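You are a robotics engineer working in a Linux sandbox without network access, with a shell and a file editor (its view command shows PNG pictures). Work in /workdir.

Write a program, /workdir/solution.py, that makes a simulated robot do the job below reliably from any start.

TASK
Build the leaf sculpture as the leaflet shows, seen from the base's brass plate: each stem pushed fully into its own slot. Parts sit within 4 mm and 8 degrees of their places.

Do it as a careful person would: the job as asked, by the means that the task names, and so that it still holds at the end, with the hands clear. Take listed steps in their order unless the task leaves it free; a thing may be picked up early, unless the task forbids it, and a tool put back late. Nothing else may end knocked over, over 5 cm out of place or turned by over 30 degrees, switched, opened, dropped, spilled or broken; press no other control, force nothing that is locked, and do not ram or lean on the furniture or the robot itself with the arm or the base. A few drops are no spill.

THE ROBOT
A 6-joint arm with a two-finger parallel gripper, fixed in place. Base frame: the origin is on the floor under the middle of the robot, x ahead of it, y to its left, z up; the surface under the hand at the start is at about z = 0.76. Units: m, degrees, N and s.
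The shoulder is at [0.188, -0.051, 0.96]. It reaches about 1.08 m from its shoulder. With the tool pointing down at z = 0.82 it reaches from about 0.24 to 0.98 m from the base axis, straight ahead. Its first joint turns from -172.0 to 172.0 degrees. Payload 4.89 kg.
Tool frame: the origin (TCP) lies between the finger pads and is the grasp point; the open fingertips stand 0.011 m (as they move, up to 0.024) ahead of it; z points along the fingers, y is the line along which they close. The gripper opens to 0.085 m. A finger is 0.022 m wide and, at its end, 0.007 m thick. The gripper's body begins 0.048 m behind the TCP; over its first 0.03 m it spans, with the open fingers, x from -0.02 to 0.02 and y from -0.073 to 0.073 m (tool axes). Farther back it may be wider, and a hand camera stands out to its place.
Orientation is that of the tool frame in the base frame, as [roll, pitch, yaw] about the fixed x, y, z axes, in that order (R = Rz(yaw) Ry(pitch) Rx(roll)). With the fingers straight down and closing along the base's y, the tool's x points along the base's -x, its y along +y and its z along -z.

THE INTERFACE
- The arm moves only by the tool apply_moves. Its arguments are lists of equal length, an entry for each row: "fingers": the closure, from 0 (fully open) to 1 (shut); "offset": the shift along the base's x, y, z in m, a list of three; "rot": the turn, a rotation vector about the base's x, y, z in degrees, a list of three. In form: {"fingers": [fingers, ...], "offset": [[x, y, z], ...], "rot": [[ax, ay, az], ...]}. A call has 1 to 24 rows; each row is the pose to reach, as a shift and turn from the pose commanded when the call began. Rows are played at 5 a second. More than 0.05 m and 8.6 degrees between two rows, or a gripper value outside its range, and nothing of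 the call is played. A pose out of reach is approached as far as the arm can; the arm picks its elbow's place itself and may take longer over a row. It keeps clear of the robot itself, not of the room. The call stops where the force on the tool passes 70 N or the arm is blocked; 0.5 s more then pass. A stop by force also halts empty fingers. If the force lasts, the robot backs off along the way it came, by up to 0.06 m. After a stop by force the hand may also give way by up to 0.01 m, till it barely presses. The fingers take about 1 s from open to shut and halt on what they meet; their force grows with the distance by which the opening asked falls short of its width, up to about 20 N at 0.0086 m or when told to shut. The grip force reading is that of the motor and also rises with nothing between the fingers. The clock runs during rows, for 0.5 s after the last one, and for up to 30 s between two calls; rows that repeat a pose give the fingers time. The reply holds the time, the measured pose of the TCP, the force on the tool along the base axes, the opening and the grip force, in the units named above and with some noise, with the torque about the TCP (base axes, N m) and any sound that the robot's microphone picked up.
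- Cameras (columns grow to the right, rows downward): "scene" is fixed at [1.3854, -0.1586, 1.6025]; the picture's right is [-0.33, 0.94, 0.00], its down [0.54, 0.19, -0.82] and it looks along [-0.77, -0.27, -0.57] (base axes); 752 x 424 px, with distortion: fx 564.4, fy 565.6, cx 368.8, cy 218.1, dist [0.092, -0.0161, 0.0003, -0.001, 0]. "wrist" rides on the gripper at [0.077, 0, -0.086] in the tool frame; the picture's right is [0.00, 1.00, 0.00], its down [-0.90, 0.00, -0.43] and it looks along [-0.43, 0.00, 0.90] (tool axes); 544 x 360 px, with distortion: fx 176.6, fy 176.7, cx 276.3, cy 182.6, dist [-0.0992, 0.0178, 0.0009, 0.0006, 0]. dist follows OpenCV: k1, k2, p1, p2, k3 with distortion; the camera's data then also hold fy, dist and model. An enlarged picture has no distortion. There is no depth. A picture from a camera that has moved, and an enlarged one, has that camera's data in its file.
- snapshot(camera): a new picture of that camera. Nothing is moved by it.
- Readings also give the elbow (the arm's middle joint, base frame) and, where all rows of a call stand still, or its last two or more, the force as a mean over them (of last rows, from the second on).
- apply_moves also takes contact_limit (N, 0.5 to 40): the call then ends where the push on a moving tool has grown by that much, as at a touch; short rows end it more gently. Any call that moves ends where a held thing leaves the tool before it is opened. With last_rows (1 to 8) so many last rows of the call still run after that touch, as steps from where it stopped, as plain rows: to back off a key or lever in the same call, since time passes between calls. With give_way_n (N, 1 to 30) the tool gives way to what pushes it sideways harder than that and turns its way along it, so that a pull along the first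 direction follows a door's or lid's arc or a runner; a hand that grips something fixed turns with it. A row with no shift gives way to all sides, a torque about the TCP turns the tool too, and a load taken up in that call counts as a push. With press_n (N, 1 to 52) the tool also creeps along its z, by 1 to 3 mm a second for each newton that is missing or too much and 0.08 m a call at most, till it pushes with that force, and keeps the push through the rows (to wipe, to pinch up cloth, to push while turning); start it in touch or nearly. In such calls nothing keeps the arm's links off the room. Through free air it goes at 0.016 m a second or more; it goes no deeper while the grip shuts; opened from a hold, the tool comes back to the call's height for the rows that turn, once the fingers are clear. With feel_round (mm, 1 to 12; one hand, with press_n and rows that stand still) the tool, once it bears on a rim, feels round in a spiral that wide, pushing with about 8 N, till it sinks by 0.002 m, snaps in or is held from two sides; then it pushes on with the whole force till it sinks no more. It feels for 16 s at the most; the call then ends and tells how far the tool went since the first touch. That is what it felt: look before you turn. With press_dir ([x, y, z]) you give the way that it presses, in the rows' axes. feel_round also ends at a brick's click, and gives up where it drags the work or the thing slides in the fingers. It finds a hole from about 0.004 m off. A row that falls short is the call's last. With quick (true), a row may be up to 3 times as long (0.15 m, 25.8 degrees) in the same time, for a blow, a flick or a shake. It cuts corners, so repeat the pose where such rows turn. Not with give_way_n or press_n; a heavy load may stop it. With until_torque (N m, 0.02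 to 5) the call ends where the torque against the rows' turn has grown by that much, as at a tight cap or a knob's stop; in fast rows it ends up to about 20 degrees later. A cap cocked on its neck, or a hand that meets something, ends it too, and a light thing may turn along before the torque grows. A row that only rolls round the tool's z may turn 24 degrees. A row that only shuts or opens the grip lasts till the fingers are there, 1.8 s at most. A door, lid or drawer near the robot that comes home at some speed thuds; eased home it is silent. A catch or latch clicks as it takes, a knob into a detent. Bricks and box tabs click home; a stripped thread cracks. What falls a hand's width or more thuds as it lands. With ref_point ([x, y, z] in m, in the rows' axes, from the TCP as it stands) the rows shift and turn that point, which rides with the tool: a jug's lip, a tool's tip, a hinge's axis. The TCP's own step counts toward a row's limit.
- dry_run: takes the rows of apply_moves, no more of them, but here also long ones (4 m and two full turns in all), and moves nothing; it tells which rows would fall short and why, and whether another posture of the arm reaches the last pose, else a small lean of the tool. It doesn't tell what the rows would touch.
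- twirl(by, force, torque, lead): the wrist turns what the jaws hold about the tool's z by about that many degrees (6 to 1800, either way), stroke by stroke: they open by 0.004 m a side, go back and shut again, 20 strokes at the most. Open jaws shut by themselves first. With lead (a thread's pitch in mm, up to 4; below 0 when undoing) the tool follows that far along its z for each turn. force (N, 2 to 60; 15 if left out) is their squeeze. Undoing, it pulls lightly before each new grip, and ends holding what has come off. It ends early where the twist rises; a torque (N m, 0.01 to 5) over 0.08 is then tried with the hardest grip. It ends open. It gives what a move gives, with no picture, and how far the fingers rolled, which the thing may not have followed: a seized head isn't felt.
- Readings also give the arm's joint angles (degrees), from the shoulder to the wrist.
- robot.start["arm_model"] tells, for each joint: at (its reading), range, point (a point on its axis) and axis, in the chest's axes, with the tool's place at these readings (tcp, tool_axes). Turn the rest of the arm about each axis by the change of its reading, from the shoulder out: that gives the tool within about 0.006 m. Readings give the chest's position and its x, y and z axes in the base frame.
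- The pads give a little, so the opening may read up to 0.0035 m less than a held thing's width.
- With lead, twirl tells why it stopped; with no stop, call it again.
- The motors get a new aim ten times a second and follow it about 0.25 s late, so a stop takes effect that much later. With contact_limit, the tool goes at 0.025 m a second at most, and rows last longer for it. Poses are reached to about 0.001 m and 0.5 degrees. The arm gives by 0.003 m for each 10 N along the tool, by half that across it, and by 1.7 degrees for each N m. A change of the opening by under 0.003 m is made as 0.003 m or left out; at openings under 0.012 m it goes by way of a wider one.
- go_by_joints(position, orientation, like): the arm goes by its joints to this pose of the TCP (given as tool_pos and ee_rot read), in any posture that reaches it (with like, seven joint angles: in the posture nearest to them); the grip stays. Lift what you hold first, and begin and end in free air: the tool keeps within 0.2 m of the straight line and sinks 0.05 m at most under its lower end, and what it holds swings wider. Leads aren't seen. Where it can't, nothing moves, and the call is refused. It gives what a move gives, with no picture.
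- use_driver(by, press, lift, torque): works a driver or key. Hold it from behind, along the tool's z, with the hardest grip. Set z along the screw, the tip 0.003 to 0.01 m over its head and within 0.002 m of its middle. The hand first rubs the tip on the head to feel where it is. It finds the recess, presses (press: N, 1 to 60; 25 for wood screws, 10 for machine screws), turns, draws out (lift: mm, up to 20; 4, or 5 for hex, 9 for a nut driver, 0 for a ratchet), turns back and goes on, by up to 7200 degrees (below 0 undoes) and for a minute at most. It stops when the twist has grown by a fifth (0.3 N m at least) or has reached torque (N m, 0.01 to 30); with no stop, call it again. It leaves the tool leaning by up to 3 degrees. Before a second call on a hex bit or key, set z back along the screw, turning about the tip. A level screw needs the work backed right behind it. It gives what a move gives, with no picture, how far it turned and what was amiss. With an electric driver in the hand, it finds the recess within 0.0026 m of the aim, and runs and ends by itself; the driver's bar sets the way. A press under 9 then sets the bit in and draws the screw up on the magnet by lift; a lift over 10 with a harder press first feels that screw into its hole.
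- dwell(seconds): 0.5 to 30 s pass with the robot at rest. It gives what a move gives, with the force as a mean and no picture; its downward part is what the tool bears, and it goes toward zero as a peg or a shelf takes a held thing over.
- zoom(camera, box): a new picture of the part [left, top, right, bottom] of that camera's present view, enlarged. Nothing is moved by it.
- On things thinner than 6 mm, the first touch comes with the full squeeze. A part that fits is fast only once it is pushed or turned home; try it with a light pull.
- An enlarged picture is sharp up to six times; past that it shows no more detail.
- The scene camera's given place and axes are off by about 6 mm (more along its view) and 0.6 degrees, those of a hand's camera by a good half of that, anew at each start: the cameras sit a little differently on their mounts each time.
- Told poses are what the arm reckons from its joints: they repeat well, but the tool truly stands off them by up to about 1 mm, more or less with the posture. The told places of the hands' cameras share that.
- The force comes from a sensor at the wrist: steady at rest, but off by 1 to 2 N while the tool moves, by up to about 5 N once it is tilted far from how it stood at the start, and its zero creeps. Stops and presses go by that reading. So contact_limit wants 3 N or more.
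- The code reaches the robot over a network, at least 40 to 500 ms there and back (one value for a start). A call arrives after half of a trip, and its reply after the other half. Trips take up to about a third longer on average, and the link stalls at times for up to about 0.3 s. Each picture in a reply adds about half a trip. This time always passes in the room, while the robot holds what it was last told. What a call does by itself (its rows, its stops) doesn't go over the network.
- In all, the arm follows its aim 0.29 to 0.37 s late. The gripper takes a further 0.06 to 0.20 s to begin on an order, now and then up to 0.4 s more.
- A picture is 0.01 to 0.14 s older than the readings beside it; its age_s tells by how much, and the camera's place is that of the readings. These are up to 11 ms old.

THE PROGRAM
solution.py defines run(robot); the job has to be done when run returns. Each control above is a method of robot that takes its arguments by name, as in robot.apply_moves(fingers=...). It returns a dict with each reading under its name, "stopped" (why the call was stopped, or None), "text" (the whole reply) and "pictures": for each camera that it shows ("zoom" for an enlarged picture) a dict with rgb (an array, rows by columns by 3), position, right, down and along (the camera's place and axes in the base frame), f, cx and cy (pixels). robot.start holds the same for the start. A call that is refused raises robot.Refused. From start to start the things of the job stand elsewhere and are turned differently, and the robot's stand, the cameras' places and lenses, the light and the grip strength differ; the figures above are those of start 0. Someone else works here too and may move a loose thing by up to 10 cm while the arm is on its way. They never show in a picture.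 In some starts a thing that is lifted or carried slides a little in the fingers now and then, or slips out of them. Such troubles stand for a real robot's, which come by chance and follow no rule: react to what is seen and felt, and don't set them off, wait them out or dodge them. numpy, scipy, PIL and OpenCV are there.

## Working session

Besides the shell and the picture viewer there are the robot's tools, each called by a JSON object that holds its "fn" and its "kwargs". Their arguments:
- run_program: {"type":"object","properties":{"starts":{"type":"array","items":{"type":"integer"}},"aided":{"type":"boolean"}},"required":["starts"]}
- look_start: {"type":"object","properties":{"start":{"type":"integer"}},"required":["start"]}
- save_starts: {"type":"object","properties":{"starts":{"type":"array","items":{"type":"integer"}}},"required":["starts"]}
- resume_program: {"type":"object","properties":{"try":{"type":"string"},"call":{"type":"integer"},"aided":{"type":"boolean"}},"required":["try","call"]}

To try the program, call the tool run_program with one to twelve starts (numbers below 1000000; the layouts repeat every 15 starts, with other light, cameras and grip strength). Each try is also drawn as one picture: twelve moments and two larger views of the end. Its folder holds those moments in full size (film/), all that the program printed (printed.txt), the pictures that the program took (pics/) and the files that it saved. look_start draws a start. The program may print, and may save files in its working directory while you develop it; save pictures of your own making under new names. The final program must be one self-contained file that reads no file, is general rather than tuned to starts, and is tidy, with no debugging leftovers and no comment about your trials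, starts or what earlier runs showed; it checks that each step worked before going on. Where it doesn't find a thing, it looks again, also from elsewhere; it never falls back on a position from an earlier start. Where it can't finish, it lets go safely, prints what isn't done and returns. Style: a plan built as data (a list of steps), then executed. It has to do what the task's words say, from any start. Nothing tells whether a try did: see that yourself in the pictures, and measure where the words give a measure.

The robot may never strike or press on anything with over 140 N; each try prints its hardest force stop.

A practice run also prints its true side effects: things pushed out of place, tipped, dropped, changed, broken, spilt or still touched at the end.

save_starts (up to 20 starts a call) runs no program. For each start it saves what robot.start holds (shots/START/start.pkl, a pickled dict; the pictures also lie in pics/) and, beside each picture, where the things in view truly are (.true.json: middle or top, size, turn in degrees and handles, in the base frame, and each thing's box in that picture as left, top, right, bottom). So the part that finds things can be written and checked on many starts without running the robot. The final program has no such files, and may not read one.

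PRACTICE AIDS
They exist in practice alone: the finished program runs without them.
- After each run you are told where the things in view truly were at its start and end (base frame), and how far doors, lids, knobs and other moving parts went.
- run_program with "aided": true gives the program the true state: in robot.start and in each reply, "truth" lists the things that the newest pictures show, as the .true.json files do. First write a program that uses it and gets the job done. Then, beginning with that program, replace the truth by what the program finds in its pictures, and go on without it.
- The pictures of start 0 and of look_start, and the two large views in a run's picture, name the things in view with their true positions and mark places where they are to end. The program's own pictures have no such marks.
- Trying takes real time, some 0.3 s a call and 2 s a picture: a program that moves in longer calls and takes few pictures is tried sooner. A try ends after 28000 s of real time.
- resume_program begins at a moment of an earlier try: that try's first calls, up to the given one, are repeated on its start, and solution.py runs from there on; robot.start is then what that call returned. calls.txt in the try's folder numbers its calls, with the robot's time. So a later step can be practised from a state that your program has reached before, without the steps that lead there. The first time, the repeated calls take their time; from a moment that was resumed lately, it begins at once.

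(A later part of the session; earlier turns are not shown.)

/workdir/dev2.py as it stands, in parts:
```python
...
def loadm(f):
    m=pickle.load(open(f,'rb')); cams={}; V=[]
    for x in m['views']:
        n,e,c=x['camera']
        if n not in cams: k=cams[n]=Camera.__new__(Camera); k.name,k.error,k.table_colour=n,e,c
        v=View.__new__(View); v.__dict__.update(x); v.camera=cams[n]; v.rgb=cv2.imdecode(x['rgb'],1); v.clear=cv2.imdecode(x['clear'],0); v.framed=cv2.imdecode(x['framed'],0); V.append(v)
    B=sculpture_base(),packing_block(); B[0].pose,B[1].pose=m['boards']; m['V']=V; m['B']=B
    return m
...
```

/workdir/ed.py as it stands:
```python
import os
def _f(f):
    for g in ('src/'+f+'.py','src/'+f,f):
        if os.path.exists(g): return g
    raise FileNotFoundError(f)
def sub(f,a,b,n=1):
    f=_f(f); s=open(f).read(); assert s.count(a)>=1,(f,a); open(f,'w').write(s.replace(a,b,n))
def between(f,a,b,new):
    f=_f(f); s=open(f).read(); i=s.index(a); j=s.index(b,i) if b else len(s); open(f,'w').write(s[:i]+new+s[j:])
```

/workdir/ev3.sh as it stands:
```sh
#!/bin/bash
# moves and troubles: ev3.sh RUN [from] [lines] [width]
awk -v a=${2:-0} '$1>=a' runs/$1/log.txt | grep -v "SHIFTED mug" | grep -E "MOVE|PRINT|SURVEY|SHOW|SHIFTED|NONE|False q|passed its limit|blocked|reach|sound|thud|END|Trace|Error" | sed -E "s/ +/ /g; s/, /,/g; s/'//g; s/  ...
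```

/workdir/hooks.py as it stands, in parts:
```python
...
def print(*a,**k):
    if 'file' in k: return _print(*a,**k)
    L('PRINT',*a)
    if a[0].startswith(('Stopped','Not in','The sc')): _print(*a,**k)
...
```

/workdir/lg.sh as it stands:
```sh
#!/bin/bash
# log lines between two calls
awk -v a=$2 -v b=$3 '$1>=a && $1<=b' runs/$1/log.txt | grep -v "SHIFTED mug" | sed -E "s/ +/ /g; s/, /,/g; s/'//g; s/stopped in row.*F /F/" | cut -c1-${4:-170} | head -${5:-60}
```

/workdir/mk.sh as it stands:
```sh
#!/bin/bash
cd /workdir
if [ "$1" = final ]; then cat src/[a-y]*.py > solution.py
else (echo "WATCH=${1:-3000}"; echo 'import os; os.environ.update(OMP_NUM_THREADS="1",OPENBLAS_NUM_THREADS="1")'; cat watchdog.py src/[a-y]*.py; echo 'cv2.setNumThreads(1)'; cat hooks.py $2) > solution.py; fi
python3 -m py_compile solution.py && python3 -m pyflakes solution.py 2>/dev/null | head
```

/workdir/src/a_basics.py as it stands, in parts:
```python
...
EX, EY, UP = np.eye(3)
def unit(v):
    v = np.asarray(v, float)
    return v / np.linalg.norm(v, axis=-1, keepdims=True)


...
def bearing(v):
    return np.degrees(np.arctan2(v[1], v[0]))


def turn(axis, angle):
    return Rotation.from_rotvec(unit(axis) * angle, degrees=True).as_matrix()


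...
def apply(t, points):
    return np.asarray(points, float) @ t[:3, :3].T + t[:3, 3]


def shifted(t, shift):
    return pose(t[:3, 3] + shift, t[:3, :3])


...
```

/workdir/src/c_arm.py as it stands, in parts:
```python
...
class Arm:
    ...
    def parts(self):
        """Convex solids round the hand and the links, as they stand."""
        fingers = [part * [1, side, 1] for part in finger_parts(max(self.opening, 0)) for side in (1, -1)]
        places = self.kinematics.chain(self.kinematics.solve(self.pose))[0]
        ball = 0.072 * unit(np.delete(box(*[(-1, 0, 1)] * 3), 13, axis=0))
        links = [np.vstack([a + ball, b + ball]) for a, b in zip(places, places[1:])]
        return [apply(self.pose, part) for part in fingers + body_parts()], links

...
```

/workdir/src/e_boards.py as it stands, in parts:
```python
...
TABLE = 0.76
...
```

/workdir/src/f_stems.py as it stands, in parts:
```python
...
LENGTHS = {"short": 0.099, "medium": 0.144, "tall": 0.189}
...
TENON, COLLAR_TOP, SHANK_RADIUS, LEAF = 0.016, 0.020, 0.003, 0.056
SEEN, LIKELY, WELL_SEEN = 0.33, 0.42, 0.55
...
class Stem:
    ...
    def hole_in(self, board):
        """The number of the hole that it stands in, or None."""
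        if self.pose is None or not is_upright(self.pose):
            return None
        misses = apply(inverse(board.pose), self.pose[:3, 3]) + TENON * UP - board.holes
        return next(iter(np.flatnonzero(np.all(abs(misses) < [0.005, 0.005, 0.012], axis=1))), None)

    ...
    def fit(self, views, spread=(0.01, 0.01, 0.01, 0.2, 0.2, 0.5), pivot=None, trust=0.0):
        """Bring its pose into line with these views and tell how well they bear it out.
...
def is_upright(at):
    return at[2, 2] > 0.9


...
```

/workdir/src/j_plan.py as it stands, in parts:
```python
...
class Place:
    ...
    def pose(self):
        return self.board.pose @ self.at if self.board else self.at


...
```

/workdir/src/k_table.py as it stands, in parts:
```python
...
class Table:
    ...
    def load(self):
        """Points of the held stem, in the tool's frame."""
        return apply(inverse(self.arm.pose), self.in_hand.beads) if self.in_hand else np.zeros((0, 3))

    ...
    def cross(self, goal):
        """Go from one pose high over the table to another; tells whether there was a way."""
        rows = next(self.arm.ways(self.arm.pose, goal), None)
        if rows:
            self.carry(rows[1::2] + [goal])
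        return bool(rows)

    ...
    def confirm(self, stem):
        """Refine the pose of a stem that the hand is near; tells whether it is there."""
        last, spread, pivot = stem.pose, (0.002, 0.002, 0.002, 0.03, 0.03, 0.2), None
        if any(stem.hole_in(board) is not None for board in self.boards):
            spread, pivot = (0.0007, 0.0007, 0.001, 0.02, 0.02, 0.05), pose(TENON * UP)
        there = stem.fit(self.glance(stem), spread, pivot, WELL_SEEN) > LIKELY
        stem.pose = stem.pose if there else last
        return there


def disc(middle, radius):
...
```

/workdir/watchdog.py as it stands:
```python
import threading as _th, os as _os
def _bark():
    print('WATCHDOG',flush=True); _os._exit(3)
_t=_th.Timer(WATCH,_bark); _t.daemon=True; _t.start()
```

View /workdir/runs/031_start124/film.png

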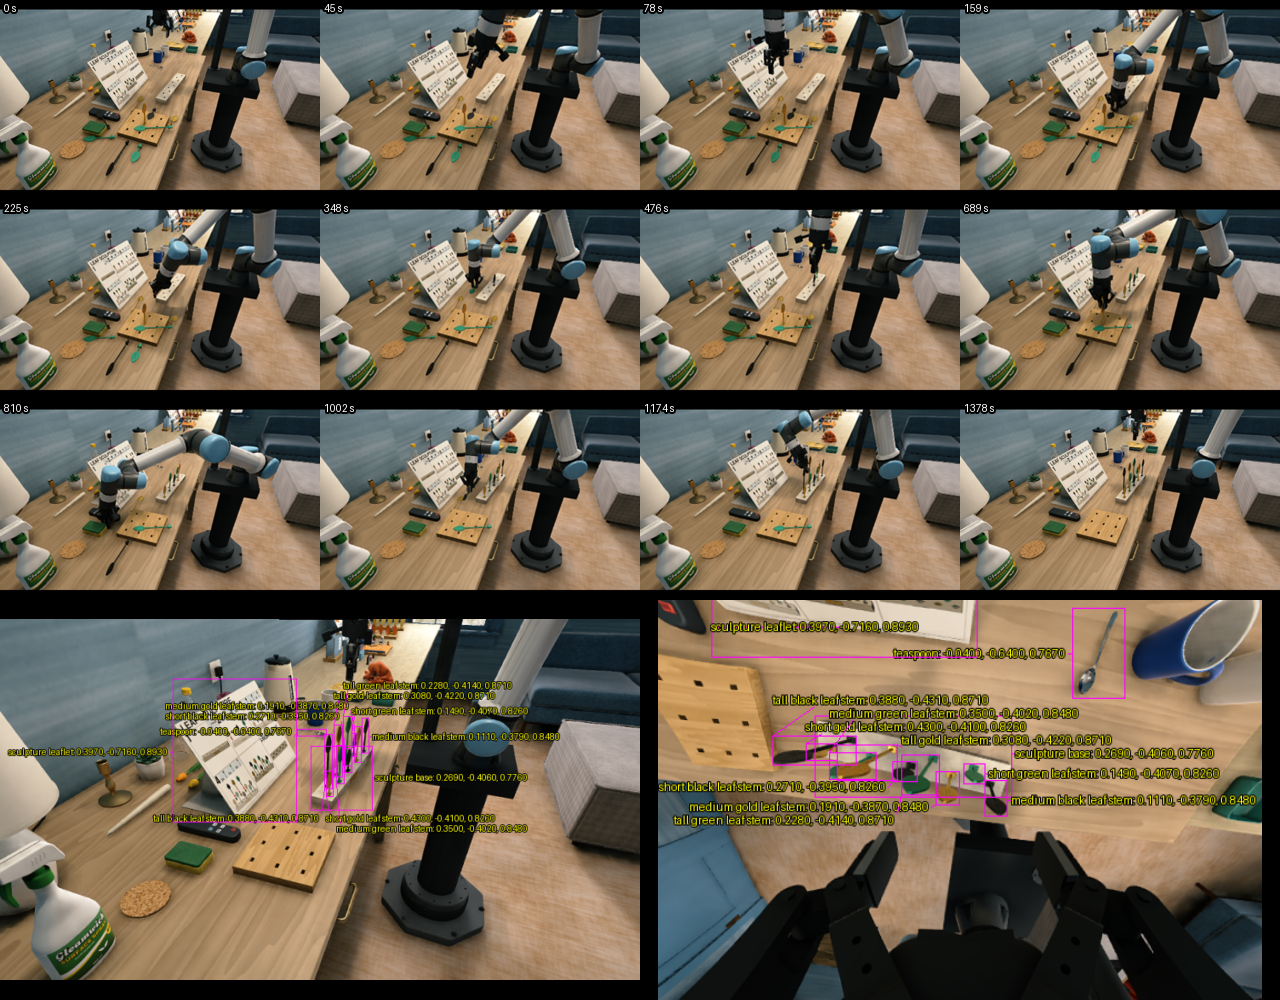

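```bash
cd /workdir; for s in 123 127 124 131; do echo == $s; ./ev3.sh 031_start$s 0 200 110 | grep -v MOVE | head -24; grep -c MOVE runs/031_start$s/log.txt; done; df -h /workdir | tail -1
```

```text
== 123
 0 0.0 SURVEY
 145 178.8 SHIFTED lid [0.0,-260.0,-103.0] yaw -90.0 -90.0 since 137
 146 181.1 PRINT short black stem: the force on the tool changed by as much as was asked
 147 184.9 SHIFTED lid [0.0,260.0,103.0] yaw -90.0 -90.0 since 145
 147 184.9 SHIFTED lid [0.0,-260.0,-103.0] yaw -90.0 -90.0 since 147
 148 186.0 SHIFTED lid [0.0,260.0,103.0] yaw -90.0 -90.0 since 147
 148 186.0 SHIFTED lid [0.0,-260.0,-103.0] yaw -90.0 -90.0 since 148
 152 191.3 SHIFTED lid [0.0,260.0,103.0] yaw -90.0 -90.0 since 148
 159 199.8 SHIFTED lid [0.0,-260.0,-103.0] yaw -90.0 -90.0 since 158
 159 199.8 SHIFTED lid [0.0,260.0,103.0] yaw -90.0 -90.0 since 159
 160 199.8 SHIFTED lid [0.0,-260.0,-103.0] yaw -90.0 -90.0 since 159
 161 199.8 SHIFTED lid [0.0,260.0,103.0] yaw -90.0 -90.0 since 161
 162 199.8 SHIFTED lid [0.0,-260.0,-103.0] yaw -90.0 -90.0 since 161
 162 199.8 SHIFTED lid [0.0,260.0,103.0] yaw -90.0 -90.0 since 162
 163 210.8 SHIFTED lid [0.0,-260.0,-103.0] yaw -90.0 -90.0 since 163
 315 469.3 PRINT medium green stem: held so,it leaves no room for the hand
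 592 888.0 SHIFTED tall green leaf stem [-3.0,-1.0,0.0] yaw 114.0 114.0 since 591
 593 889.7 PRINT tall green stem: the fingers did not close on the stem
 616 936.5 SHIFTED tall green leaf stem [2.0,8.0,0.0] yaw 114.0 112.0 since 615
 620 939.2 fit tall green rest False q0.05/0.05 n1 views [0.0,0.0] err[-1.1,11.0,0.2] tilt 92/92
 649 993.2 SHIFTED lid [0.0,260.0,103.0] yaw -90.0 -90.0 since 163
 650 995.9 SHIFTED lid [0.0,-260.0,-103.0] yaw -90.0 -90.0 since 650
 749 1164.1 PRINT The sculpture is built.
 749 1164.1 END
23
== 127
 0 0.0 SURVEY
 239 387.7 PRINT medium gold stem: held so,it leaves no room for the hand
 357 607.2 SHIFTED medium green leaf stem [24.0,-1.0,0.0] yaw 174.0 157.0 since 356
 361 610.5 fit medium green rest False q0.08/0.08 n1 views [0.02,0.04] err[12.2,-0.2,-0.4] tilt 92/92
 394 681.7 fit medium green held False q0.31/0.68 n2 views [0.33,0.9] err[-0.6,-0.2,0.9] tilt 2/2
 394 681.7 SHOW
 529 951.0 heard: thud
 529 951.0 PRINT tall gold stem: the stem slipped out of the fingers
 602 1083.5 PRINT The sculpture is built.
 602 1083.5 END
16
== 124
 0 0.0 SURVEY
 132 213.0 PRINT short black stem: held so,it leaves no room for the hand
 235 437.0 SHIFTED short gold leaf stem [-3.0,-17.0,1.0] yaw -100.0 -92.0 since 234
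 235 437.0 SHIFTED medium gold leaf stem [3.0,-5.0,0.0] yaw 174.0 177.0 since 234
 235 437.0 SHIFTED tall green leaf stem [1.0,-4.0,0.0] yaw -156.0 -155.0 since 234
 235 437.0 SHIFTED leaf packing block [3.0,-5.0,0.0] yaw 180.0 -178.0 since 234
 237 441.4 PRINT short gold stem: the fingers did not close on the stem
 388 751.9 fit medium black rest False q0.34/0.34 n1 views [0.35,0.5] err[-0.9,-0.0,-0.7] tilt 80/78
 693 1377.3 PRINT The sculpture is built.
 693 1377.3 END
23
== 131
 0 0.0 SURVEY
 184 288.2 SHIFTED short gold leaf stem [0.0,-7.0,1.0] yaw 170.0 169.0 since 183
 185 290.1 PRINT short gold stem: the fingers did not close on the stem
 209 344.1 SHIFTED short gold leaf stem [33.0,8.0,0.0] yaw 169.0 168.0 since 208
 252 430.9 PRINT short green stem: the fingers did not close on the stem
 277 486.4 SHIFTED short green leaf stem [-1.0,-3.0,0.0] yaw 171.0 171.0 since 276
 278 488.3 PRINT short green stem: the fingers did not close on the stem
 430 783.0 SHIFTED medium green leaf stem [-2.0,-4.0,0.0] yaw -117.0 -115.0 since 429
 629 1163.5 PRINT The sculpture is built.
 629 1163.5 END
20
/dev/vda        252G   17G   65G  21% /
```

```bash
cd /workdir; ./lg.sh 031_start123 120 148 150 30 | grep -v "SHIFTED lid"; echo; ./lg.sh 031_start124 225 238 150 30; echo;  ./lg.sh 031_start131 172 186 150 20;  ./lg.sh 031_start131 240 300 150 40 | grep -vE "err.*(HOME|OLD)|^ *[0-9]+ +[0-9.]+ +(short|medium|tall)"
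```

```text
 120 121.2 reg 0.79 moved [0.1,-0.1] views [[-0.1,0.0,-0.0],[0.0,-0.0,0.0]] err[0.4,-0.9] yaw -59.0/-59.0
 120 121.2 fit short gold held True q0.80/0.82 n2 views [0.67,0.76] foot [-1.3,-0.2,-0.6] rot [0.0,1.0,-1.6] err[0.5,-0.2,-0.0] tilt 0/0
 121 123.0 grip 0.016 -> 0.016 0.0
 124 124.9 fit short gold rest True q0.81/0.81 n1 views [0.71,0.76] foot [-0.2,0.4,-0.3] rot [0.2,0.5,0.3] err[1.0,-1.0,-0.8] tilt 1/0
 124 124.9 MOVE short black (flange,0,2,0,-1) G m 0.004 -> lay [0.583,0.033,0.768] cpu 3.0
 128 135.9 fit short black rest True q0.71/0.71 n1 views [0.83,0.52] foot [1.0,0.1,0.0] rot [0.2,0.1,3.4] err[-0.2,-0.2,-0.3] tilt 92/93
 130 141.3 stop F[-0.6,-0.1,2.0] w 0.016
 130 141.3 feel True short of far [-0.3,0.2,1.3] low z 7.1 F [-0.6,-0.1,2.0]
 132 143.8 grip 0.0 -> 0.0042 18.7
 135 145.6 fit short black held True q0.77/0.80 n2 views [0.63,0.71] foot [-0.6,-2.4,-0.4] rot [-4.1,1.9,-1.5] err[-0.9,0.6,0.7] tilt 97/98
 138 166.9 lower [0.597,0.02,0.793]
 139 169.7 stop F[0.1,-0.1,0.2] w 0.0042
 139 169.7 feel True short of far [-0.6,-0.4,3.1] low z 8.6 F [0.1,-0.1,0.2]
 141 172.1 grip 0.016 -> 0.016 0.1
 144 174.0 fit short black rest True q0.70/0.70 n1 views [0.85,0.37] foot [1.6,0.0,-0.0] rot [-0.5,-1.8,-1.2] err[-0.7,-0.1,-0.7] tilt 94/93
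 144 174.0 MOVE short black (shank,1,2,55,1) G m 0.004 -> SLOT [0.387,0.167,0.776] cpu 0.2
 146 181.1 stop F[0.3,-1.3,-1.6] w 0.0186
 146 181.1 PRINT short black stem: stopped in row 3: the force on the tool changed by as much as was asked; the commanded pose now lies on the rows li
 146 181.1 SEARCH [0.633,0.004,0.764]

 227 411.0 fit short green rest True q0.93/0.93 n1 views [0.76,0.93] foot [0.2,0.4,-0.7] rot [0.2,-0.2,-0.0] err[-0.5,1.1,-1.2] tilt 0/0
 227 411.0 MOVE short gold (edges,3,2,-25,1) G m 0.004 -> lay [0.485,-0.505,0.768] cpu 2.1
 232 427.6 fit short gold rest True q0.78/0.78 n1 views [0.75,0.7] foot [-0.1,1.0,1.1] rot [0.3,0.1,-1.2] err[-1.5,0.4,-0.8] tilt 93/93
 234 434.6 feel False short of far [0.4,0.1,1.2] low z -0.8 F [0.0,-0.2,1.4]
 235 437.0 SHIFTED short gold leaf stem [-3.0,-17.0,1.0] yaw -100.0 -92.0 since 234
 235 437.0 SHIFTED medium gold leaf stem [3.0,-5.0,0.0] yaw 174.0 177.0 since 234
 235 437.0 SHIFTED tall green leaf stem [1.0,-4.0,0.0] yaw -156.0 -155.0 since 234
 235 437.0 SHIFTED leaf packing block [3.0,-5.0,0.0] yaw 180.0 -178.0 since 234
 235 437.0 stop F[0.3,0.6,0.5] w 0.0
 235 437.0 grip 0.0 -> 0.0 26.9
 236 439.3 grip 0.048 -> 0.0484 0.1
 237 441.4 PRINT short gold stem: the fingers did not close on the stem
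 237 441.4 SEARCH [0.578,-0.31,0.764]

 172 257.8 grip 0.018 -> 0.018 0.1
 175 259.7 fit medium black rest True q0.68/0.68 n1 views [0.63,0.71] foot [-0.4,-0.7,0.6] rot [0.3,-0.4,0.8] err[0.1,-0.0,0.6] tilt 1/0
 175 259.7 MOVE short gold (flange,-0.009,2,0,1) G m 0.004 -> lay [0.692,-0.552,0.768] cpu 4.3
 180 278.6 fit short gold rest True q0.53/0.53 n1 views [0.62,0.31] foot [-0.4,-3.0,0.4] rot [-1.0,0.4,-1.2] err[-1.1,-0.4,2.2] tilt 94/93
 182 284.8 feel False short of far [-0.6,-0.4,0.1] low z 9.8 F [-0.3,-0.5,0.8]
 183 286.5 grip 0.0 -> 0.0 17.7
 184 288.2 SHIFTED short gold leaf stem [0.0,-7.0,1.0] yaw 170.0 169.0 since 183
 184 288.2 grip 0.016 -> 0.016 0.0
 185 290.1 PRINT short gold stem: the fingers did not close on the stem
 185 290.1 SEARCH [0.652,-0.484,0.767]
 242 400.2 fit short gold rest True q0.80/0.80 n1 views [0.69,0.8] foot [-0.1,-0.6,0.8] rot [-0.1,0.1,0.3] err[-0.5,0.4,0.3] tilt 0/0
 242 400.2 MOVE short green (flange,-0.009,0,0,1) G m 0.004 -> lay [0.692,-0.512,0.768] cpu 1.8
 247 418.6 fit short green rest True q0.73/0.73 n1 views [0.68,0.76] foot [-0.3,2.4,-0.2] rot [0.5,0.1,0.7] err[-0.8,-0.9,2.1] tilt 94/93
 249 424.8 feel False short of far [-0.5,-0.3,0.4] low z 9.5 F [-0.2,-0.4,0.0]
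 250 426.9 grip 0.0 -> 0.0 17.8
 251 429.1 grip 0.016 -> 0.016 0.1
 252 430.9 PRINT short green stem: the fingers did not close on the stem
 252 430.9 SEARCH [0.655,-0.378,0.766]
 269 452.6 reg 0.62 moved [-0.3,-0.1] views [[0.0,0.0,0.0],[-0.1,0.0,0.0]] err[-1.2,-0.2] yaw 176.7/177.0
 269 452.6 reg 0.99 moved [-0.1,-0.2] views [[0.0,0.1,-0.1],[-0.0,-0.1,0.1]] err[-1.2,-0.5] yaw 179.8/180.0
 269 452.6 base err[-1.2,-0.2] yaw 176.7/177.0 block err[-1.2,-0.5] yaw 179.8/180.0 cpu 5 rss 530
 269 452.6 MOVE short green (flange,0,0,0,1) G m 0.0022 -> lay [0.367,-0.449,0.768] cpu 1.4
 273 476.5 fit short green rest True q0.76/0.76 n1 views [0.71,0.78] foot [-0.1,2.8,0.3] rot [0.9,-0.1,2.8] err[-0.5,-0.2,2.0] tilt 94/93
 275 482.7 feel False short of far [0.6,-0.1,0.5] low z 9.0 F [-0.6,0.4,0.3]
 276 484.7 stop F[-0.7,0.2,1.8] w 0.0
 276 484.7 grip 0.0 -> 0.0 22.4
 277 486.4 SHIFTED short green leaf stem [-1.0,-3.0,0.0] yaw 171.0 171.0 since 276
 277 486.4 grip 0.016 -> 0.016 0.1
 278 488.3 PRINT short green stem: the fingers did not close on the stem
 278 488.3 SEARCH [0.656,-0.38,0.766]
 295 509.9 reg 0.62 moved [-0.3,0.0] views [[0.0,0.0,0.0],[0.0,0.0,-0.0]] err[-1.5,-0.2] yaw 176.7/177.0
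 295 509.9 reg 0.99 moved [0.1,-0.0] views [[-0.1,-0.1,-0.1],[0.2,0.1,-0.2]] err[-1.0,-0.6] yaw 179.8/180.0
 295 509.9 base err[-1.5,-0.2] yaw 176.7/177.0 block err[-1.0,-0.6] yaw 179.8/180.0 cpu 4 rss 530
```

```bash
cd /workdir; cat src/d_fit.py; sed -n 1,324p src/f_stems.py
```

```text
# ---------------------------------------------------------------------------
# Fitting the outlines of known things to the edges in pictures
# ---------------------------------------------------------------------------

class Edges:
    """Points of a thing's outline, each with the edge found beside it in one view."""

    STEPS = np.linspace(-1.25, 1.25, 31)

    def __init__(self, thing, view, reach):
        self.thing, self.view = thing, view
        points, normals, marks = thing.outline(view)
        pixels, depth = view.project(apply(thing.pose, points))
        span = np.maximum(reach * view.f / depth, 2.5)
        lines = pixels[:, None] + (span[:, None] * self.STEPS)[..., None] * normals[:, None]
        seen = view.shows(lines[:, ::5]).all(1)
        doubtful = ~seen & view.shows(lines[:, ::5], with_hand=True).all(1)
        if thing.shows_against_hand and doubtful.any():
            seen[doubtful] = view.before_hand(apply(thing.pose, points[doubtful]))
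        if view.screens is not None and seen.any():
            seen &= (sample(view.screens, lines[:, 9:22:6]) > depth[:, None]).all(1)
        self.points, self.normals, self.scale = points[seen], normals[seen], depth[seen] / view.f
        self.marks, self.found, self.weight = marks[seen], pixels[seen], np.zeros(seen.sum())
        if seen.any():
            strength, trust = thing.contrast(view, lines[seen], marks[seen])
            strength = ndimage.gaussian_filter1d(strength, 1.0, axis=1)
            between = (self.STEPS[1:] + self.STEPS[:-1]) / 2
            rows, peak = np.arange(len(strength)), (strength * trust * np.exp(-0.4 * between ** 2)).argmax(1)
            near = np.clip(peak[:, None] + np.arange(-3, 4), 0, len(between) - 1)
            mass = np.maximum(strength[rows[:, None], near] - 0.4 * strength[rows, peak, None], 0) + 1e-9
            offset = (mass * between[near]).sum(1) / mass.sum(1)
            self.found = self.found + (offset * span[seen])[:, None] * self.normals
            self.weight = trust[rows, peak] * (abs(offset) < 1.05)

    def misses(self):
        """How far each point lies from its edge, in m."""
        pixels = self.view.project(apply(self.thing.pose, self.points))[0]
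        return ((pixels - self.found) * self.normals).sum(1) * self.scale

    def hits(self, within):
        return self.weight * (abs(self.misses()) < within + 0.5 * self.scale)


def settle(pairs, place, spread, reaches):
    """Find the x for place(x) that lays the things' outlines on their edges.

    pairs are (thing, view); x is held near zero to about spread; the edges are sought within each
    of the reaches in turn.
    """
    spread = np.asarray(spread, float)
    x = np.zeros(len(spread))
    for reach in reaches:
        place(x)
        edges = [Edges(thing, view, reach) for thing, view in pairs]

        def misses(y):
            place(y)
            return np.concatenate([e.misses() for e in edges])

        miss = misses(x)
        slope = np.column_stack([(misses(x + 1e-5 * e) - miss) / 1e-5 for e in np.eye(len(x))])
        pixel = np.concatenate([e.scale for e in edges])
        weight = np.concatenate([e.weight for e in edges]) / (0.0004 ** 2 + pixel ** 2 + (reach / 4) ** 2)
        step = np.zeros(len(x))
        for share in (1.0, 0.5, 0.33, 0.25, 0.25):
            w = weight / (1 + ((miss + slope @ step) / (share * reach + pixel / 2)) ** 2) ** 2
            step = -np.linalg.solve(slope.T @ (w[:, None] * slope) + np.diag(spread ** -2.0),
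                                    slope.T @ (w * miss) + x / spread ** 2)
        x = x + step
    place(x)
    return x


def ramp(value, low, high):
    return np.clip((value - low) / (high - low), 0, 1)


# ---------------------------------------------------------------------------
# Stems. A stem's frame is at the tip of its tenon: z runs up to the leaf, x across the leaf.
# ---------------------------------------------------------------------------

LENGTHS = {"short": 0.099, "medium": 0.144, "tall": 0.189}
COLOURS = ("gold", "green", "black")
TENON, COLLAR_TOP, SHANK_RADIUS, LEAF = 0.016, 0.020, 0.003, 0.056
SEEN, LIKELY, WELL_SEEN = 0.33, 0.42, 0.55
LEAF_PROFILE = np.array([(0, 5), (5, 10.5), (10, 14.3), (16, 17), (23, 18), (30, 17), (38, 14), (46, 9.3),
                         (52, 5), (56, 2)]) / 1000


@lru_cache(maxsize=None)
def stem_parts(length):
    """Tenon, collar, shank and leaf, each as the corners of a convex solid."""
    ring = [SHANK_RADIUS * heading(a)[:2] for a in np.arange(0, 360, 22.5)]
    return (np.vstack([box((-0.005, 0.005), (-0.0025, 0.0025), (0,)),
                       box((-0.006, 0.006), (-0.0035, 0.0035), (0.001, TENON))]),
            box((-0.009, 0.009), (-0.0065, 0.0065), (TENON, COLLAR_TOP)),
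            np.array([(x, y, z) for x, y in ring for z in (COLLAR_TOP, length - LEAF + 0.002)]),
            np.vstack([box((-half, half), (-0.002, 0.002), (length - LEAF + z,)) for z, half in LEAF_PROFILE]))


@lru_cache(maxsize=None)
def stem_beads(length):
    """Points within a stem, how thick it is round each, and which of them lie in the shank."""
    base = length - LEAF
    blade = [(x, 0, base + z, 0.002) for z in np.linspace(0.002, LEAF - 0.002, 13)
             for half in [np.interp(z, *LEAF_PROFILE.T) - 0.002] for x in np.linspace(-half, half, 5)]
    tenon = [(*p, 0.0035) for p in box((-0.003, 0.003), (0,), (0.0035, 0.008, 0.013))]
    collar = [(*p, 0.002) for p in box((-0.0075, 0, 0.0075), (-0.005, 0, 0.005), (0.018,))]
    shank = [(0, 0, z, SHANK_RADIUS) for z in np.arange(COLLAR_TOP + 0.003, base, 0.003)]
    beads = np.array(tenon + collar + blade + shank)
    return beads[:, :3], beads[:, 3], np.arange(len(beads)) >= len(beads) - len(shank)


def shades(view, boards):
    """How much each pixel looks like each colour, like gold that may be glaring, and like bare wood (0 to 255)."""
    if view.shades is None:
        r, g, b = np.moveaxis(np.log((view.rgb + np.float32(8)) / (view.camera.table_colour + 8)), -1, 0)
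        base, block = (view.cover([board.corners()], 0.001) for board in boards)
        green = ramp(g - r, 0.3, 0.55)
        warm = ramp(g, -1.5, -1.0) * (1 - ramp(g - r, 0.22, 0.35))
        gold = ramp(g - b + 0.15 * np.minimum(g, 0.4), 0.27, 0.42) * warm
        black = np.maximum(ramp(2.5 * (b - g) - g, 0.55, 0.9), ramp(-g, 1.25, 1.65)) * (1 - green)
        bright = ramp(view.rgb[..., 1] + np.float32(0), 200, 235) * ramp(g, 0.15, 0.3)
        yellow = ramp(g - b + 0.3 * np.minimum(g, 0), 0.08, 0.2) * warm
        glare = np.where(block, bright * ramp(b - g, 0.1, 0.2), np.maximum(yellow, bright * (1 - base)))
        shiny = np.maximum(gold, 0.7 * glare)
        wood = (1 - ramp(b - g, 0.08, 0.15)) * (1 - ramp(g - r, 0.2, 0.3)) * ramp(g, -1.6, -1.2) * (1 - gold)
        bare = np.where(base | block, 1 - np.max([gold, green, black], 0), wood)
        view.shades = {name: (255 * share).astype(np.uint8) for name, share in
                       dict(gold=gold, green=green, black=black, shiny=shiny, bare=bare).items()}
    return view.shades


class Stem:
    def __init__(self, size, colour, boards, at=None):
        self.size, self.colour, self.boards, self.pose = size, colour, boards, at
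        self.length, self.name = LENGTHS[size], f"{size} {colour}"
        self.shows_against_hand, self.heavy = colour != "black", colour == "gold"
        self.slot = None
        self.failed = set()  # grasps that did not work where it is now
        self.unsuited = set()  # manners of holding it that did not get it into a hole
        self.detours = []  # where it has been put on its way: in the block, or None for on the table

    @property
    def beads(self):
        return apply(self.pose, stem_beads(self.length)[0])

    @property
    def parts(self):
        return [apply(self.pose, part) for part in stem_parts(self.length)]

    def shift_from(self, other):
        """How far its ends lie from where they would be at another pose."""
        ends = [0 * UP, self.length * UP]
        return np.linalg.norm(apply(self.pose, ends) - apply(other, ends), axis=1).max()

    def hole_in(self, board):
        """The number of the hole that it stands in, or None."""
        if self.pose is None or not is_upright(self.pose):
            return None
        misses = apply(inverse(board.pose), self.pose[:3, 3]) + TENON * UP - board.holes
        return next(iter(np.flatnonzero(np.all(abs(misses) < [0.005, 0.005, 0.012], axis=1))), None)

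    def is_sunk(self):
        """Whether its pose is one that can't be, with more than the tenon in a board."""
        above_tenon = self.beads[stem_beads(self.length)[0][:, 2] > TENON]
        return any(board.holds(above_tenon, 0.004).any() for board in self.boards)

    def credit(self, last):
        """What its pose is worth beyond its looks: stems keep to holes and to their last pose, and don't float."""
        in_hole = any(self.hole_in(board) is not None for board in self.boards)
        stayed = any(self.shift_from(at) < 0.006 for at in last)
        return 0.12 * in_hole + 0.06 * stayed - 0.4 * ramp(self.beads[:, 2].min() - TABLE, 0.035, 0.08)

    def is_home(self):
        """Whether it stands upright and fully down in its slot."""
        if self.slot is None or self.hole_in(self.boards[0]) != self.slot:
            return False
        off = inverse(seat(self.boards[0], self.slot)) @ self.pose
        return bool(off[2, 3] < 0.0025 and off[2, 2] > 0.997 and abs(off[0, 0]) > 0.9)

    def outline(self, view):
        """Points of its silhouette, the pictured way outward at each, and the parts' numbers."""
        hulls = []
        for part in stem_parts(self.length):
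            pixels, depth = view.project(apply(self.pose, part))
            order = cv2.convexHull(pixels.astype(np.float32), returnPoints=False)[:, 0]
            order = np.append(order, order[0])
            sides = np.diff(pixels[order], axis=0)
            hulls.append((part[order], pixels[order], unit(sides[:, ::-1] * [1, -1] + 1e-9)))
        pixels_per_mm = 0.001 * view.f / depth.mean()
        found = []
        for k, (corners, pixels, normals) in enumerate(hulls):
            walked = np.append(0, np.linalg.norm(np.diff(pixels, axis=0), axis=1).cumsum())
            count = int(np.clip(walked[-1] / pixels_per_mm / (1.5, 1.5, 3.5, 3.0)[k], 4, 80))
            at = np.interp((np.arange(count) + 0.5) / count * walked[-1], walked, np.arange(len(walked)))
            side, share = at.astype(int), (at % 1)[:, None]
            spots = pixels[side] * (1 - share) + pixels[side + 1] * share + 1.2 * pixels_per_mm * normals[side]
            bare = np.all([(spots @ n.T - (p[:-1] * n).sum(1)).max(1) > 0.3 * pixels_per_mm for _, p, n in hulls], 0)
            points = corners[side] * (1 - share) + corners[side + 1] * share
            found.append((points[bare], normals[side][bare], np.full(bare.sum(), k)))
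        points, normals, parts = (np.concatenate(column) for column in zip(*found))
        seen = ~np.any([board.hides(view.pose[:3, 3], apply(self.pose, points)) for board in self.boards], axis=0)
        return points[seen], normals[seen], parts[seen]

    def contrast(self, view, lines, _parts):
        """How sharply the colour changes along lines that lead out of it, and where that is its edge."""
        looks = shades(view, self.boards)
        own = sample(looks[self.colour], lines) / np.float32(255)
        lit = sample(looks["shiny"], lines) / np.float32(255) if self.colour == "gold" else own
        within = ndimage.uniform_filter1d(lit, 5, axis=1, origin=2)[:, :-1]
        beyond = ndimage.uniform_filter1d(0.7 * own + 0.3 * lit, 5, axis=1, origin=-2)[:, 1:]
        colours = sample(view.rgb, lines) + np.float32(8)
        change = np.diff(np.sqrt(colours + 22), axis=1)
        step = np.linalg.norm(ndimage.uniform_filter1d(change, 7, axis=1), axis=2) * 7
        trust = ramp(within - beyond, 0.15, 0.55) * ramp(step, 0.5, 1.5)
        if self.colour == "black":  # in deep shade the wood is black too, but warmer and still lighter
            red, _, blue = np.moveaxis(ndimage.uniform_filter1d(np.diff(np.log(colours), axis=1), 9, axis=1) * 9, 2, 0)
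            trust = np.maximum(trust, ramp(within, 0.4, 0.8) * ramp(2 * red - blue, 0.2, 0.5))
        return np.linalg.norm(ndimage.gaussian_filter1d(change, 0.7, axis=1), axis=2), trust

    def support(self, views, trust=0.0):
        """How well these views bear out its foot, shank and leaf, from 0 to 1; trust where they show none of it."""
        hits, counts = np.zeros(3), np.zeros(3)
        for view in views:
            edges = Edges(self, view, 0.002)
            part = np.maximum(edges.marks - 1, 0)
            hits += np.bincount(part, edges.hits(0.0006), 3)
            counts += np.bincount(part, minlength=3)
        shares = (hits + 6 * (hits.sum() + 15 * trust) / (counts.sum() + 15)) / (counts + 6)
        return 0.7 * shares.mean() + 0.3 * shares.min()

    def fit(self, views, spread=(0.01, 0.01, 0.01, 0.2, 0.2, 0.5), pivot=None, trust=0.0):
        """Bring its pose into line with these views and tell how well they bear it out.

        spread is how far it may be off, along and about the axes of the pivot, a pose in its own frame.
        """
        pivot = pose(UP * self.length / 2) if pivot is None else pivot
        first = self.pose @ pivot

        def place(x):
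            self.pose = first @ nudge(x) @ inverse(pivot)

        settle([(self, view) for view in views], place, spread, (0.004, 0.003, 0.002, 0.0015, 0.001))
        return self.support(views, trust)


def is_upright(at):
    return at[2, 2] > 0.9


def seat(board, hole):
    """The pose of a stem that is pushed home in this hole."""
    return board.pose @ pose(board.holes[hole] - TENON * UP)


def layers(views, images, boards, chart, heights):
    """For each height, the sum of the views' images there, leaving out what the boards hide."""
    for z in heights:
        total = np.zeros((*chart.size[::-1], images[0].shape[2]), np.uint16)
        for view, image in zip(views, images):
            plane, eye = view.on_plane(image, chart, z), view.pose[:3, 3]
            for board in (b for b in boards if b.top > z):
                top = board.corners()[1::2]
                shadow = chart.cells(np.vstack([top, eye + (top - eye) * (eye[2] - z) / (eye[2] - board.top)]))
                cv2.fillConvexPoly(plane, cv2.convexHull(shadow.round().astype(np.int32)), (0, 0, 0, 0))
            total += plane
        yield total


@lru_cache(maxsize=None)
def probes(length):
    """Points in and just outside a stem, and weights that add up to 1 inside and -1 outside."""
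    base, around = length - LEAF, [heading(a) for a in range(0, 360, 90)]
    blade = [(side * half, 0, base + z) for z, half in LEAF_PROFILE[[2, 4, 6]] for side in (-1, 1)]
    groups = [
        (0.3, [(x, 0, z) for x in (-0.003, 0.003) for z in (0.003, 0.011)] + [(-0.007, 0, 0.018), (0.007, 0, 0.018)]),
        (0.3, [UP * z for z in np.linspace(0.024, base, 7)]),
        (0.4, [p - np.sign(p[0]) * 0.004 * EX for p in np.array(blade)] + [UP * (length - z) for z in (0.005, 0.03)]),
        (-0.15, [UP * -0.005, UP * -0.009]),
        (-0.15, [0.011 * way + 0.007 * UP for way in around]),
        (-0.35, [0.009 * way + UP * z for way in around for z in np.linspace(0.027, base - 0.004, 3)]),
        (-0.35, [p + np.sign(p[0]) * 0.005 * EX for p in np.array(blade)] + [UP * (length + 0.006)])]
    return (np.vstack([points for _, points in groups]).astype(np.float32),
            np.concatenate([[weight / len(points)] * len(points) for weight, points in groups]).astype(np.float32))


class ColourVolume:
    """For each small cube over the table, how well the views agree that it has a stem's colour."""

    STEP, HEIGHT = 0.002, 0.22

    def __init__(self, views, boards, area):
        self.chart = Chart(area, 0.0, self.STEP)
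        self.origin = np.float32([*self.chart.corner, TABLE - self.STEP / 2])
        images = []
        for view in views:
            looks = shades(view, boards)
            against = 90 + 0.65 * np.minimum(looks["bare"], 255 - looks["shiny"])
            images.append(np.dstack([looks["shiny"], looks["green"], looks["black"], against.astype(np.uint8)])
                          * view.clear[..., None])
        heights = self.origin[2] + np.arange(1, self.HEIGHT / self.STEP) * self.STEP
        self.cubes = np.zeros((3, len(heights) + 2, *self.chart.size[::-1]), np.uint8)
        for k, total in enumerate(layers(views, images, boards, self.chart, heights), 1):
            total = total[1:-1, 1:-1].astype(np.float32)
            share = total[..., :3] / (0.65 * total[..., :3] + total[..., 3:] + 200)
            self.cubes[:, k, 1:-1, 1:-1] = np.moveaxis(255 * ramp(share, 0.25, 0.8), 2, 0)
        self.random = np.random.default_rng(0)

    def values(self, colour, points):
        cubes = self.cubes[COLOURS.index(colour)]
        x, y, z = np.moveaxis(((points - self.origin) / self.STEP + 0.5).astype(np.int32), -1, 0)
        return cubes.ravel()[np.ravel_multi_index((z, y, x), cubes.shape, mode="clip")] / np.float32(255)

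    def seeds(self, colour):
        """Points of this colour, chiefly on thin things."""
        cubes = np.argwhere(self.cubes[COLOURS.index(colour)] > 110)
        cubes = cubes[self.random.permutation(len(cubes))[:150000]]
        points = self.origin + cubes[:, ::-1].astype(np.float32) * self.STEP
        ring = np.float32([0.01 * heading(a) for a in range(0, 360, 45)])
        thin = self.values(colour, points) - self.values(colour, points[:, None] + ring).mean(1)
        return points[self.random.random(len(points)) < ramp(thin, 0.1, 0.7) ** 2][:3000]

    def scores(self, stem, guesses):
        """A guess holds the places of the tenon's tip and the leaf's tip and the way across the leaf."""
        points, weights = probes(stem.length)
        z = unit(guesses[:, 1] - guesses[:, 0])
        y = unit(np.cross(z, guesses[:, 2]))
        frames = np.stack([np.cross(y, z), y, z], 1)
        feet = guesses[:, :2].mean(1) - z * stem.length / 2
        return self.values(stem.colour, feet[:, None] + points @ frames) @ weights, feet, frames

    def candidates(self, stem, seeds, count):
        """The likeliest poses of a stem."""
        random = self.random
        pairs = cKDTree(seeds).query_pairs(stem.length, output_type="ndarray")
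        pairs = pairs[np.linalg.norm(seeds[pairs[:, 0]] - seeds[pairs[:, 1]], axis=1) > 0.3 * stem.length]
        if not len(pairs):
            return []
        a, b = seeds[random.permuted(pairs[random.integers(len(pairs), size=60000)], axis=1).T]
        way = unit(b - a)
        foot = a - way * (random.random((len(a), 1)) ** 2 * (stem.length - np.linalg.norm(b - a, axis=1)[:, None]))
        across = np.cross(way, UP) + random.normal(size=way.shape) * random.choice([0.05, 1], (len(a), 1))
        guesses = np.stack([foot, foot + way * stem.length, unit(across)], 1).astype(np.float32)
        scores = self.scores(stem, guesses)[0]
        for keep, apart, reaches in ((150, 0.008, (4, 4, 3, 3, 2)), (25, 0.012, (4, 3, 2, 2, 1, 1)), (count, 0.02, ())):
            order, kept = np.argsort(-scores)[:3000], []
            while len(order) and len(kept) < keep:
                kept.append(order[0])
                order = order[abs(guesses[order, :2] - guesses[order[0], :2]).max((1, 2)) > apart]
            guesses, scores = guesses[kept], scores[kept]
            for reach in reaches:
                noise = random.normal(size=(len(kept), 40, 3, 3)) * random.random((len(kept), 40, 3, 1))
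                tries = (guesses[:, None] + noise * [[0.001], [0.001], [0.2]] * reach).astype(np.float32)
                tries[:, 0] = guesses
                tries[:, :, 2] = unit(tries[:, :, 2])
                trial = self.scores(stem, tries.reshape(-1, 3, 3))[0].reshape(len(kept), -1)
                guesses, scores = tries[np.arange(len(kept)), trial.argmax(1)], trial.max(1)
        return self.likely(stem, guesses, 0.15)

    def standing(self, stem):
        """The poses in the boards' holes that it may have."""
        seats = [seat(board, k) for board in stem.boards for k in range(len(board.holes))]
        guesses = [(at[:3, 3], at[:3, 3] + stem.length * UP + sway, at[:3, 0]) for at in seats
                   for sway in 0.06 * stem.length * box((-1, 0, 1), (-1, 0, 1), (0,))]
        guesses = np.array(guesses).reshape(len(seats), 9, 3, 3)
        best = self.scores(stem, guesses.reshape(-1, 3, 3))[0].reshape(-1, 9).argmax(1)
        return self.likely(stem, guesses[np.arange(len(seats)), best], 0.25)

    def likely(self, stem, guesses, least):
        scores, feet, frames = self.scores(stem, guesses)
        return [pose(foot, frame.T) for score, foot, frame in zip(scores, feet, frames) if score > least]


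def find_stems(stems, views, area, known=()):
    """Give each of these stems its pose within the area, or None; the known stems are elsewhere."""
    volume = ColourVolume(views, stems[0].boards, area)
    for colour in COLOURS:
        group, choices = [stem for stem in stems if stem.colour == colour], []
        others = [(stem, stem.pose) for stem in known if stem.colour == colour]
        seeds = volume.seeds(colour)
        for stem in group:
            choices.append([(SEEN, None)])
            last = [] if stem.pose is None else [stem.pose]
            for stem.pose in last + volume.standing(stem) + volume.candidates(stem, seeds, 5):
                near = [view for view in views if view.shows(view.project(stem.beads)[0]).any()]
                score = stem.fit(near) + stem.credit(last) if near else 0
                if score > SEEN and not stem.is_sunk():
                    choices[-1].append((score, stem.pose))

        def distinct(choice):
            placed = others + [(stem, at) for stem, (_, at) in zip(group, choice) if at is not None]
            ends = [apply(at, [UP * 0.01, UP * (stem.length - 0.03)]) for stem, at in placed]
            return all(np.linalg.norm(a - b, axis=1).min() > 0.008 for a, b in itertools.combinations(ends, 2))

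        best = max(filter(distinct, itertools.product(*choices)), key=lambda choice: sum(c[0] for c in choice),
                   default=[(SEEN, None)] * len(group))
        for stem, (_, at) in zip(group, best):
            stem.pose = at
```

```bash
cd /workdir; cat dev2.py | cut -c1-220; ls runs/03[01]*/f*_rest.pkl runs/02[6-9]*/f*_rest.pkl | wc -l; ls t_*.py
```

```text
exec(open('dev.py').read())
def state(f):
    s=pickle.load(open(f,'rb')); t=Table.__new__(Table); t.arm=Arm.__new__(Arm); K=t.arm.kinematics=Kinematics.__new__(Kinematics); K.__dict__.update(s['K']); t.arm.reading=s['reading']
    c=t.clutter=Clutter.__new__(Clutter); c.__dict__.update(s['clutter']); c.untrimmed=c.heights; c.chart=Chart.__new__(Chart); c.chart.__dict__.update(s['clutter']['chart'])
    t.boards=t.base,t.block=sculpture_base(),packing_block(); t.base.pose,t.block.pose=s['boards']; t.in_hand=None; t.stems=[]
    for n,p,fl in s['stems']:
        st=Stem(*n.split(),t.boards,p); st.slot=SLOTS.index(n); st.failed=fl; t.stems.append(st)
    return t
def mapof(t,sc=2):
    c=t.clutter; im=hcol(c.heights); im[(c.heights<.004)&c.table]=(70,70,70); im=cv2.resize(im,None,fx=sc,fy=sc,interpolation=cv2.INTER_NEAREST)
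    P=lambda p:((c.chart.cells(p)+.5)*sc).astype(np.int32)
    for b in t.boards: cv2.polylines(im,[cv2.convexHull(P(b.corners()))],True,(255,255,255))
    for s in t.known():
        for p in s.parts: cv2.fillConvexPoly(im,cv2.convexHull(P(p)),dict(gold=(255,220,0),green=(0,255,60),black=(255,0,255))[s.colour])
    return np.ascontiguousarray(im[::-1])
def local(t,s,half=0.14,step=0.0006):
    c=t.clutter
    mid=apply(s.pose,UP*s.length/2); ch=Chart(mid,half,step)
    P=ch.places(np.indices(ch.size[::-1]).transpose(1,2,0)[...,::-1]); ix=np.clip(c.chart.cells(P)+.5,0,np.array(c.chart.size)-1).astype(int)
    im=np.full((*ch.size[::-1],3),235,np.uint8); im[~c.table[ix[...,1],ix[...,0]]]=190; h=c.heights[ix[...,1],ix[...,0]]; im[h>0]=hcol(h)[h>0]
    for b in t.boards: cv2.fillConvexPoly(im,cv2.convexHull(ch.cells(b.corners()).astype(np.int32)),(200,170,130))
    for o in sorted(t.known(),key=lambda o:apply(o.pose,UP*o.length/2)[2]):
        for p in stem_parts(o.length):
            hull=cv2.convexHull((ch.cells(apply(o.pose,p))*16).astype(np.int32))
            cv2.fillConvexPoly(im,hull,dict(gold=(200,160,0),green=(0,130,60),black=(30,30,30))[o.colour],cv2.LINE_AA,4)
            if o is s: cv2.polylines(im,[hull],True,(255,0,0),1,cv2.LINE_AA,4)
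    im=np.ascontiguousarray(im[::-1])
    cv2.putText(im,f'{s.name} z %.0f %.0f roll %.0f'%(1e3*(s.pose[2,3]-TABLE),1e3*(apply(s.pose,UP*s.length)[2]-TABLE),bearing(s.pose[2,:2])),(2,14),0,.45,(0,0,255),1,cv2.LINE_AA)
    im[-1]=0; im[:,-1]=0
    return im
from collections import Counter
def why(sp,tool,opening,upwards=0):
    fingers, body = (apply(tool, points) for points in hand_points(opening))
    if sp.above(sp.fine,fingers)<0: return 'fingers'
    if sp.above(sp.rough,body)<0.003+sp.margin: return 'body'
    rises = np.arange(0, upwards + 0.001, 0.012)
    points = (sp.points - rises[:, None, None] * UP).reshape(-1, 3)
    near = np.linalg.norm(points - apply(tool, -0.07 * UP), axis=1) < 0.14
    if near.any():
        f,b = hand_gaps(tool, opening, points[near], np.tile(sp.radii, len(rises))[near])
        if f.min() < sp.margin or b.min() < sp.margin + 0.001: return 'standing'
    if sp.kinematics.joints(tool,sp.spare) is None: return 'reach'
    if not sp.arm_clear(tool): return 'armclutter'
def whyg(sp,at,g):
    tool=at@g.tool; o=g.opening(sp.margin)
    rise = max(0.0005 - sp.above(sp.fine, apply(tool, hand_points(o)[0])), 0)
    if rise>g.spare: return 'rise'
    tool=shifted(tool,rise*UP)
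    for k in (0,.0225,.045):
        w=why(sp,tool@pose(-k*UP),o)
        if w: return w+str(k)
    if not sp.arm_clear(shifted(tool,LIFT*UP)): return 'lift'
    w=why(sp,tool,g.width,.16)
    if w: return 'up'+w
    w=why(sp,tool@pose(-.045*UP),o,.16)
    if w: return 'upo'+w
    return 'OK'
def loadm(f):
    m=pickle.load(open(f,'rb')); cams={}; V=[]
    for x in m['views']:
        n,e,c=x['camera']
        if n not in cams: k=cams[n]=Camera.__new__(Camera); k.name,k.error,k.table_colour=n,e,c
        v=View.__new__(View); v.__dict__.update(x); v.camera=cams[n]; v.rgb=cv2.imdecode(x['rgb'],1); v.clear=cv2.imdecode(x['clear'],0); v.framed=cv2.imdecode(x['framed'],0); V.append(v)
    B=sculpture_base(),packing_block(); B[0].pose,B[1].pose=m['boards']; m['V']=V; m['B']=B
    return m
def crops(V,s,size=200,pad=.02):
    out=[]
    for v in V:
        p,d=v.project(s.beads); c=(p.min(0)+p.max(0))/2; r=np.ptp(p,axis=0).max()/2+pad*v.f/d.mean()
        if not v.shows(p,True).any(): continue
        k=size/2/r; M=np.array([[k,0,size/2-k*c[0]],[0,k,size/2-k*c[1]]])
        im=v.rgb.copy(); im[v.clear==0]//=2; im=cv2.warpAffine(im,M,(size,size),flags=cv2.INTER_LINEAR)
        for q in v.project(apply(s.pose,s.outline(v)[0]))[0][::3]: cv2.circle(im,tuple((q@M[:,:2].T+M[:,2]).round().astype(int).tolist()),0,(255,0,255),-1)
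        cv2.putText(im,'%.2f'%s.support([v]),(2,14),0,.5,(0,255,255),1); out.append(im)
    return out
911
t_97.py
t_blk.py
t_cal.py
t_cal2.py
t_carry.py
t_col.py
t_col2.py
t_find.py
t_fit.py
t_leaf.py
t_leaf2.py
t_loop.py
t_map.py
t_map2.py
t_mast.py
t_pad.py
t_pad2.py
t_pat.py
t_plan.py
t_plan2.py
t_q.py
t_ref.py
t_risk.py
t_route.py
t_show.py
t_show2.py
t_slips.py
t_st.py
t_st2.py
t_st3.py
t_stuck.py
t_why.py
t_x.py
t_y.py
```

```bash
cd /workdir; export OMP_NUM_THREADS=1 OPENBLAS_NUM_THREADS=1; cat > t_rest.py <<'EOF'
exec(open('dev2.py').read())
rows=[]
for f in sorted(glob.glob('runs/03[01]*/f*_rest.pkl')+glob.glob('runs/02[6-9]*/f*_rest.pkl')):
    m=pickle.load(open(f,'rb')); t=m['truth']
    if not t or is_upright(m['before']): continue
    L=LENGTHS[m['name'].split()[0]]
    if np.linalg.norm(apply(m['before'],UP*L/2)-t['centre'])>.006: continue
    m=loadm(f); s=Stem(*m['name'].split(),m['B'],m['before'])
    gap=s.parts[1][:,2].min()-TABLE
    if abs(gap)>.0035: continue
    r=[gap]
    def err(): 
        e=apply(s.pose,UP*L/2)-t['centre']; a=unit(s.pose[:3,2]*[1,1,0]); return [e@a,e@np.cross(UP,a),e[2]]
    r+=err()
    q=s.fit(m['V'],(0.002,0.002,0.002,0.03,0.03,0.2),None,WELL_SEEN); r+=err()+[q]
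    for sp in ((0.002,0.0003,0.002,0.03,0.03,0.2),(0.002,0.0001,0.002,0.005,0.03,0.2)):
        s.pose=shifted(m['before'],-gap*UP)
        q=s.fit(m['V'],sp,pose(.018*UP,turn(UP,bearing(s.pose[2,:2])-90)),WELL_SEEN); r+=err()+[q]
    rows.append(r)
R=np.array(rows); print(len(R),'gap',R[:,0].mean()*1e3,R[:,0].std()*1e3)
np.set_printoptions(precision=2,suppress=True)
for n,k in (('before',1),('free',4),('rest',8),('rest2',12)):
    e=R[:,k:k+3]*1e3; print(n,'mean',e.mean(0),'rms',np.sqrt((e**2).mean(0)),'p95',np.percentile(abs(e),95,axis=0),'max',abs(e).max(0), '' if k==1 else 'q %.3f p5 %.2f  <LIKELY %d'%(R[:,k+3].mean(),np.percentile(R[:,k+3],5),(R[:,k+3]<LIKELY).sum()))
EOF
timeout 550 python3 t_rest.py
```

```text
513 gap -0.09685079200974213 0.623711617799234
before mean [ 0.26 -0.06 -0.23] rms [0.98 0.8  0.6 ] p95 [1.74 1.49 1.09] max [5.84 4.13 3.54] 
free mean [ 0.27 -0.06 -0.22] rms [0.94 0.62 0.89] p95 [1.9  1.23 1.93] max [4.54 2.68 3.39] q 0.734 p5 0.44  <LIKELY 24
rest mean [ 0.21 -0.08 -0.13] rms [0.84 0.65 0.59] p95 [1.74 1.31 1.28] max [5.05 3.49 2.83] q 0.725 p5 0.41  <LIKELY 27
rest2 mean [ 0.22 -0.07 -0.12] rms [0.83 0.66 0.45] p95 [1.74 1.29 0.7 ] max [5.17 2.49 3.83] q 0.721 p5 0.41  <LIKELY 28
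```

```bash
cd /workdir; cat > e2.py <<'EOF'
from ed import *
sub('k_table','''        last, spread, pivot = stem.pose, (0.002, 0.002, 0.002, 0.03, 0.03, 0.2), None
        if any(stem.hole_in(board) is not None for board in self.boards):
            spread, pivot = (0.0007, 0.0007, 0.001, 0.02, 0.02, 0.05), pose(TENON * UP)
''','''        last, spread, pivot = stem.pose, (0.002, 0.002, 0.002, 0.03, 0.03, 0.2), None
        under_collar = stem.parts[1][:, 2].min() - TABLE
        if any(stem.hole_in(board) is not None for board in self.boards):
            spread, pivot = (0.0007, 0.0007, 0.001, 0.02, 0.02, 0.05), pose(TENON * UP)
        elif abs(under_collar) < 0.0025:
            stem.pose, spread = shifted(last, -under_collar * UP), (0.002, 0.0002, 0.002, 0.01, 0.03, 0.2)
            pivot = pose(COLLAR_TOP * UP, turn(UP, bearing(last[2, :2]) - 90))
''')
EOF
python3 e2.py; ./mk.sh 6000
```

```text
(no output)
```

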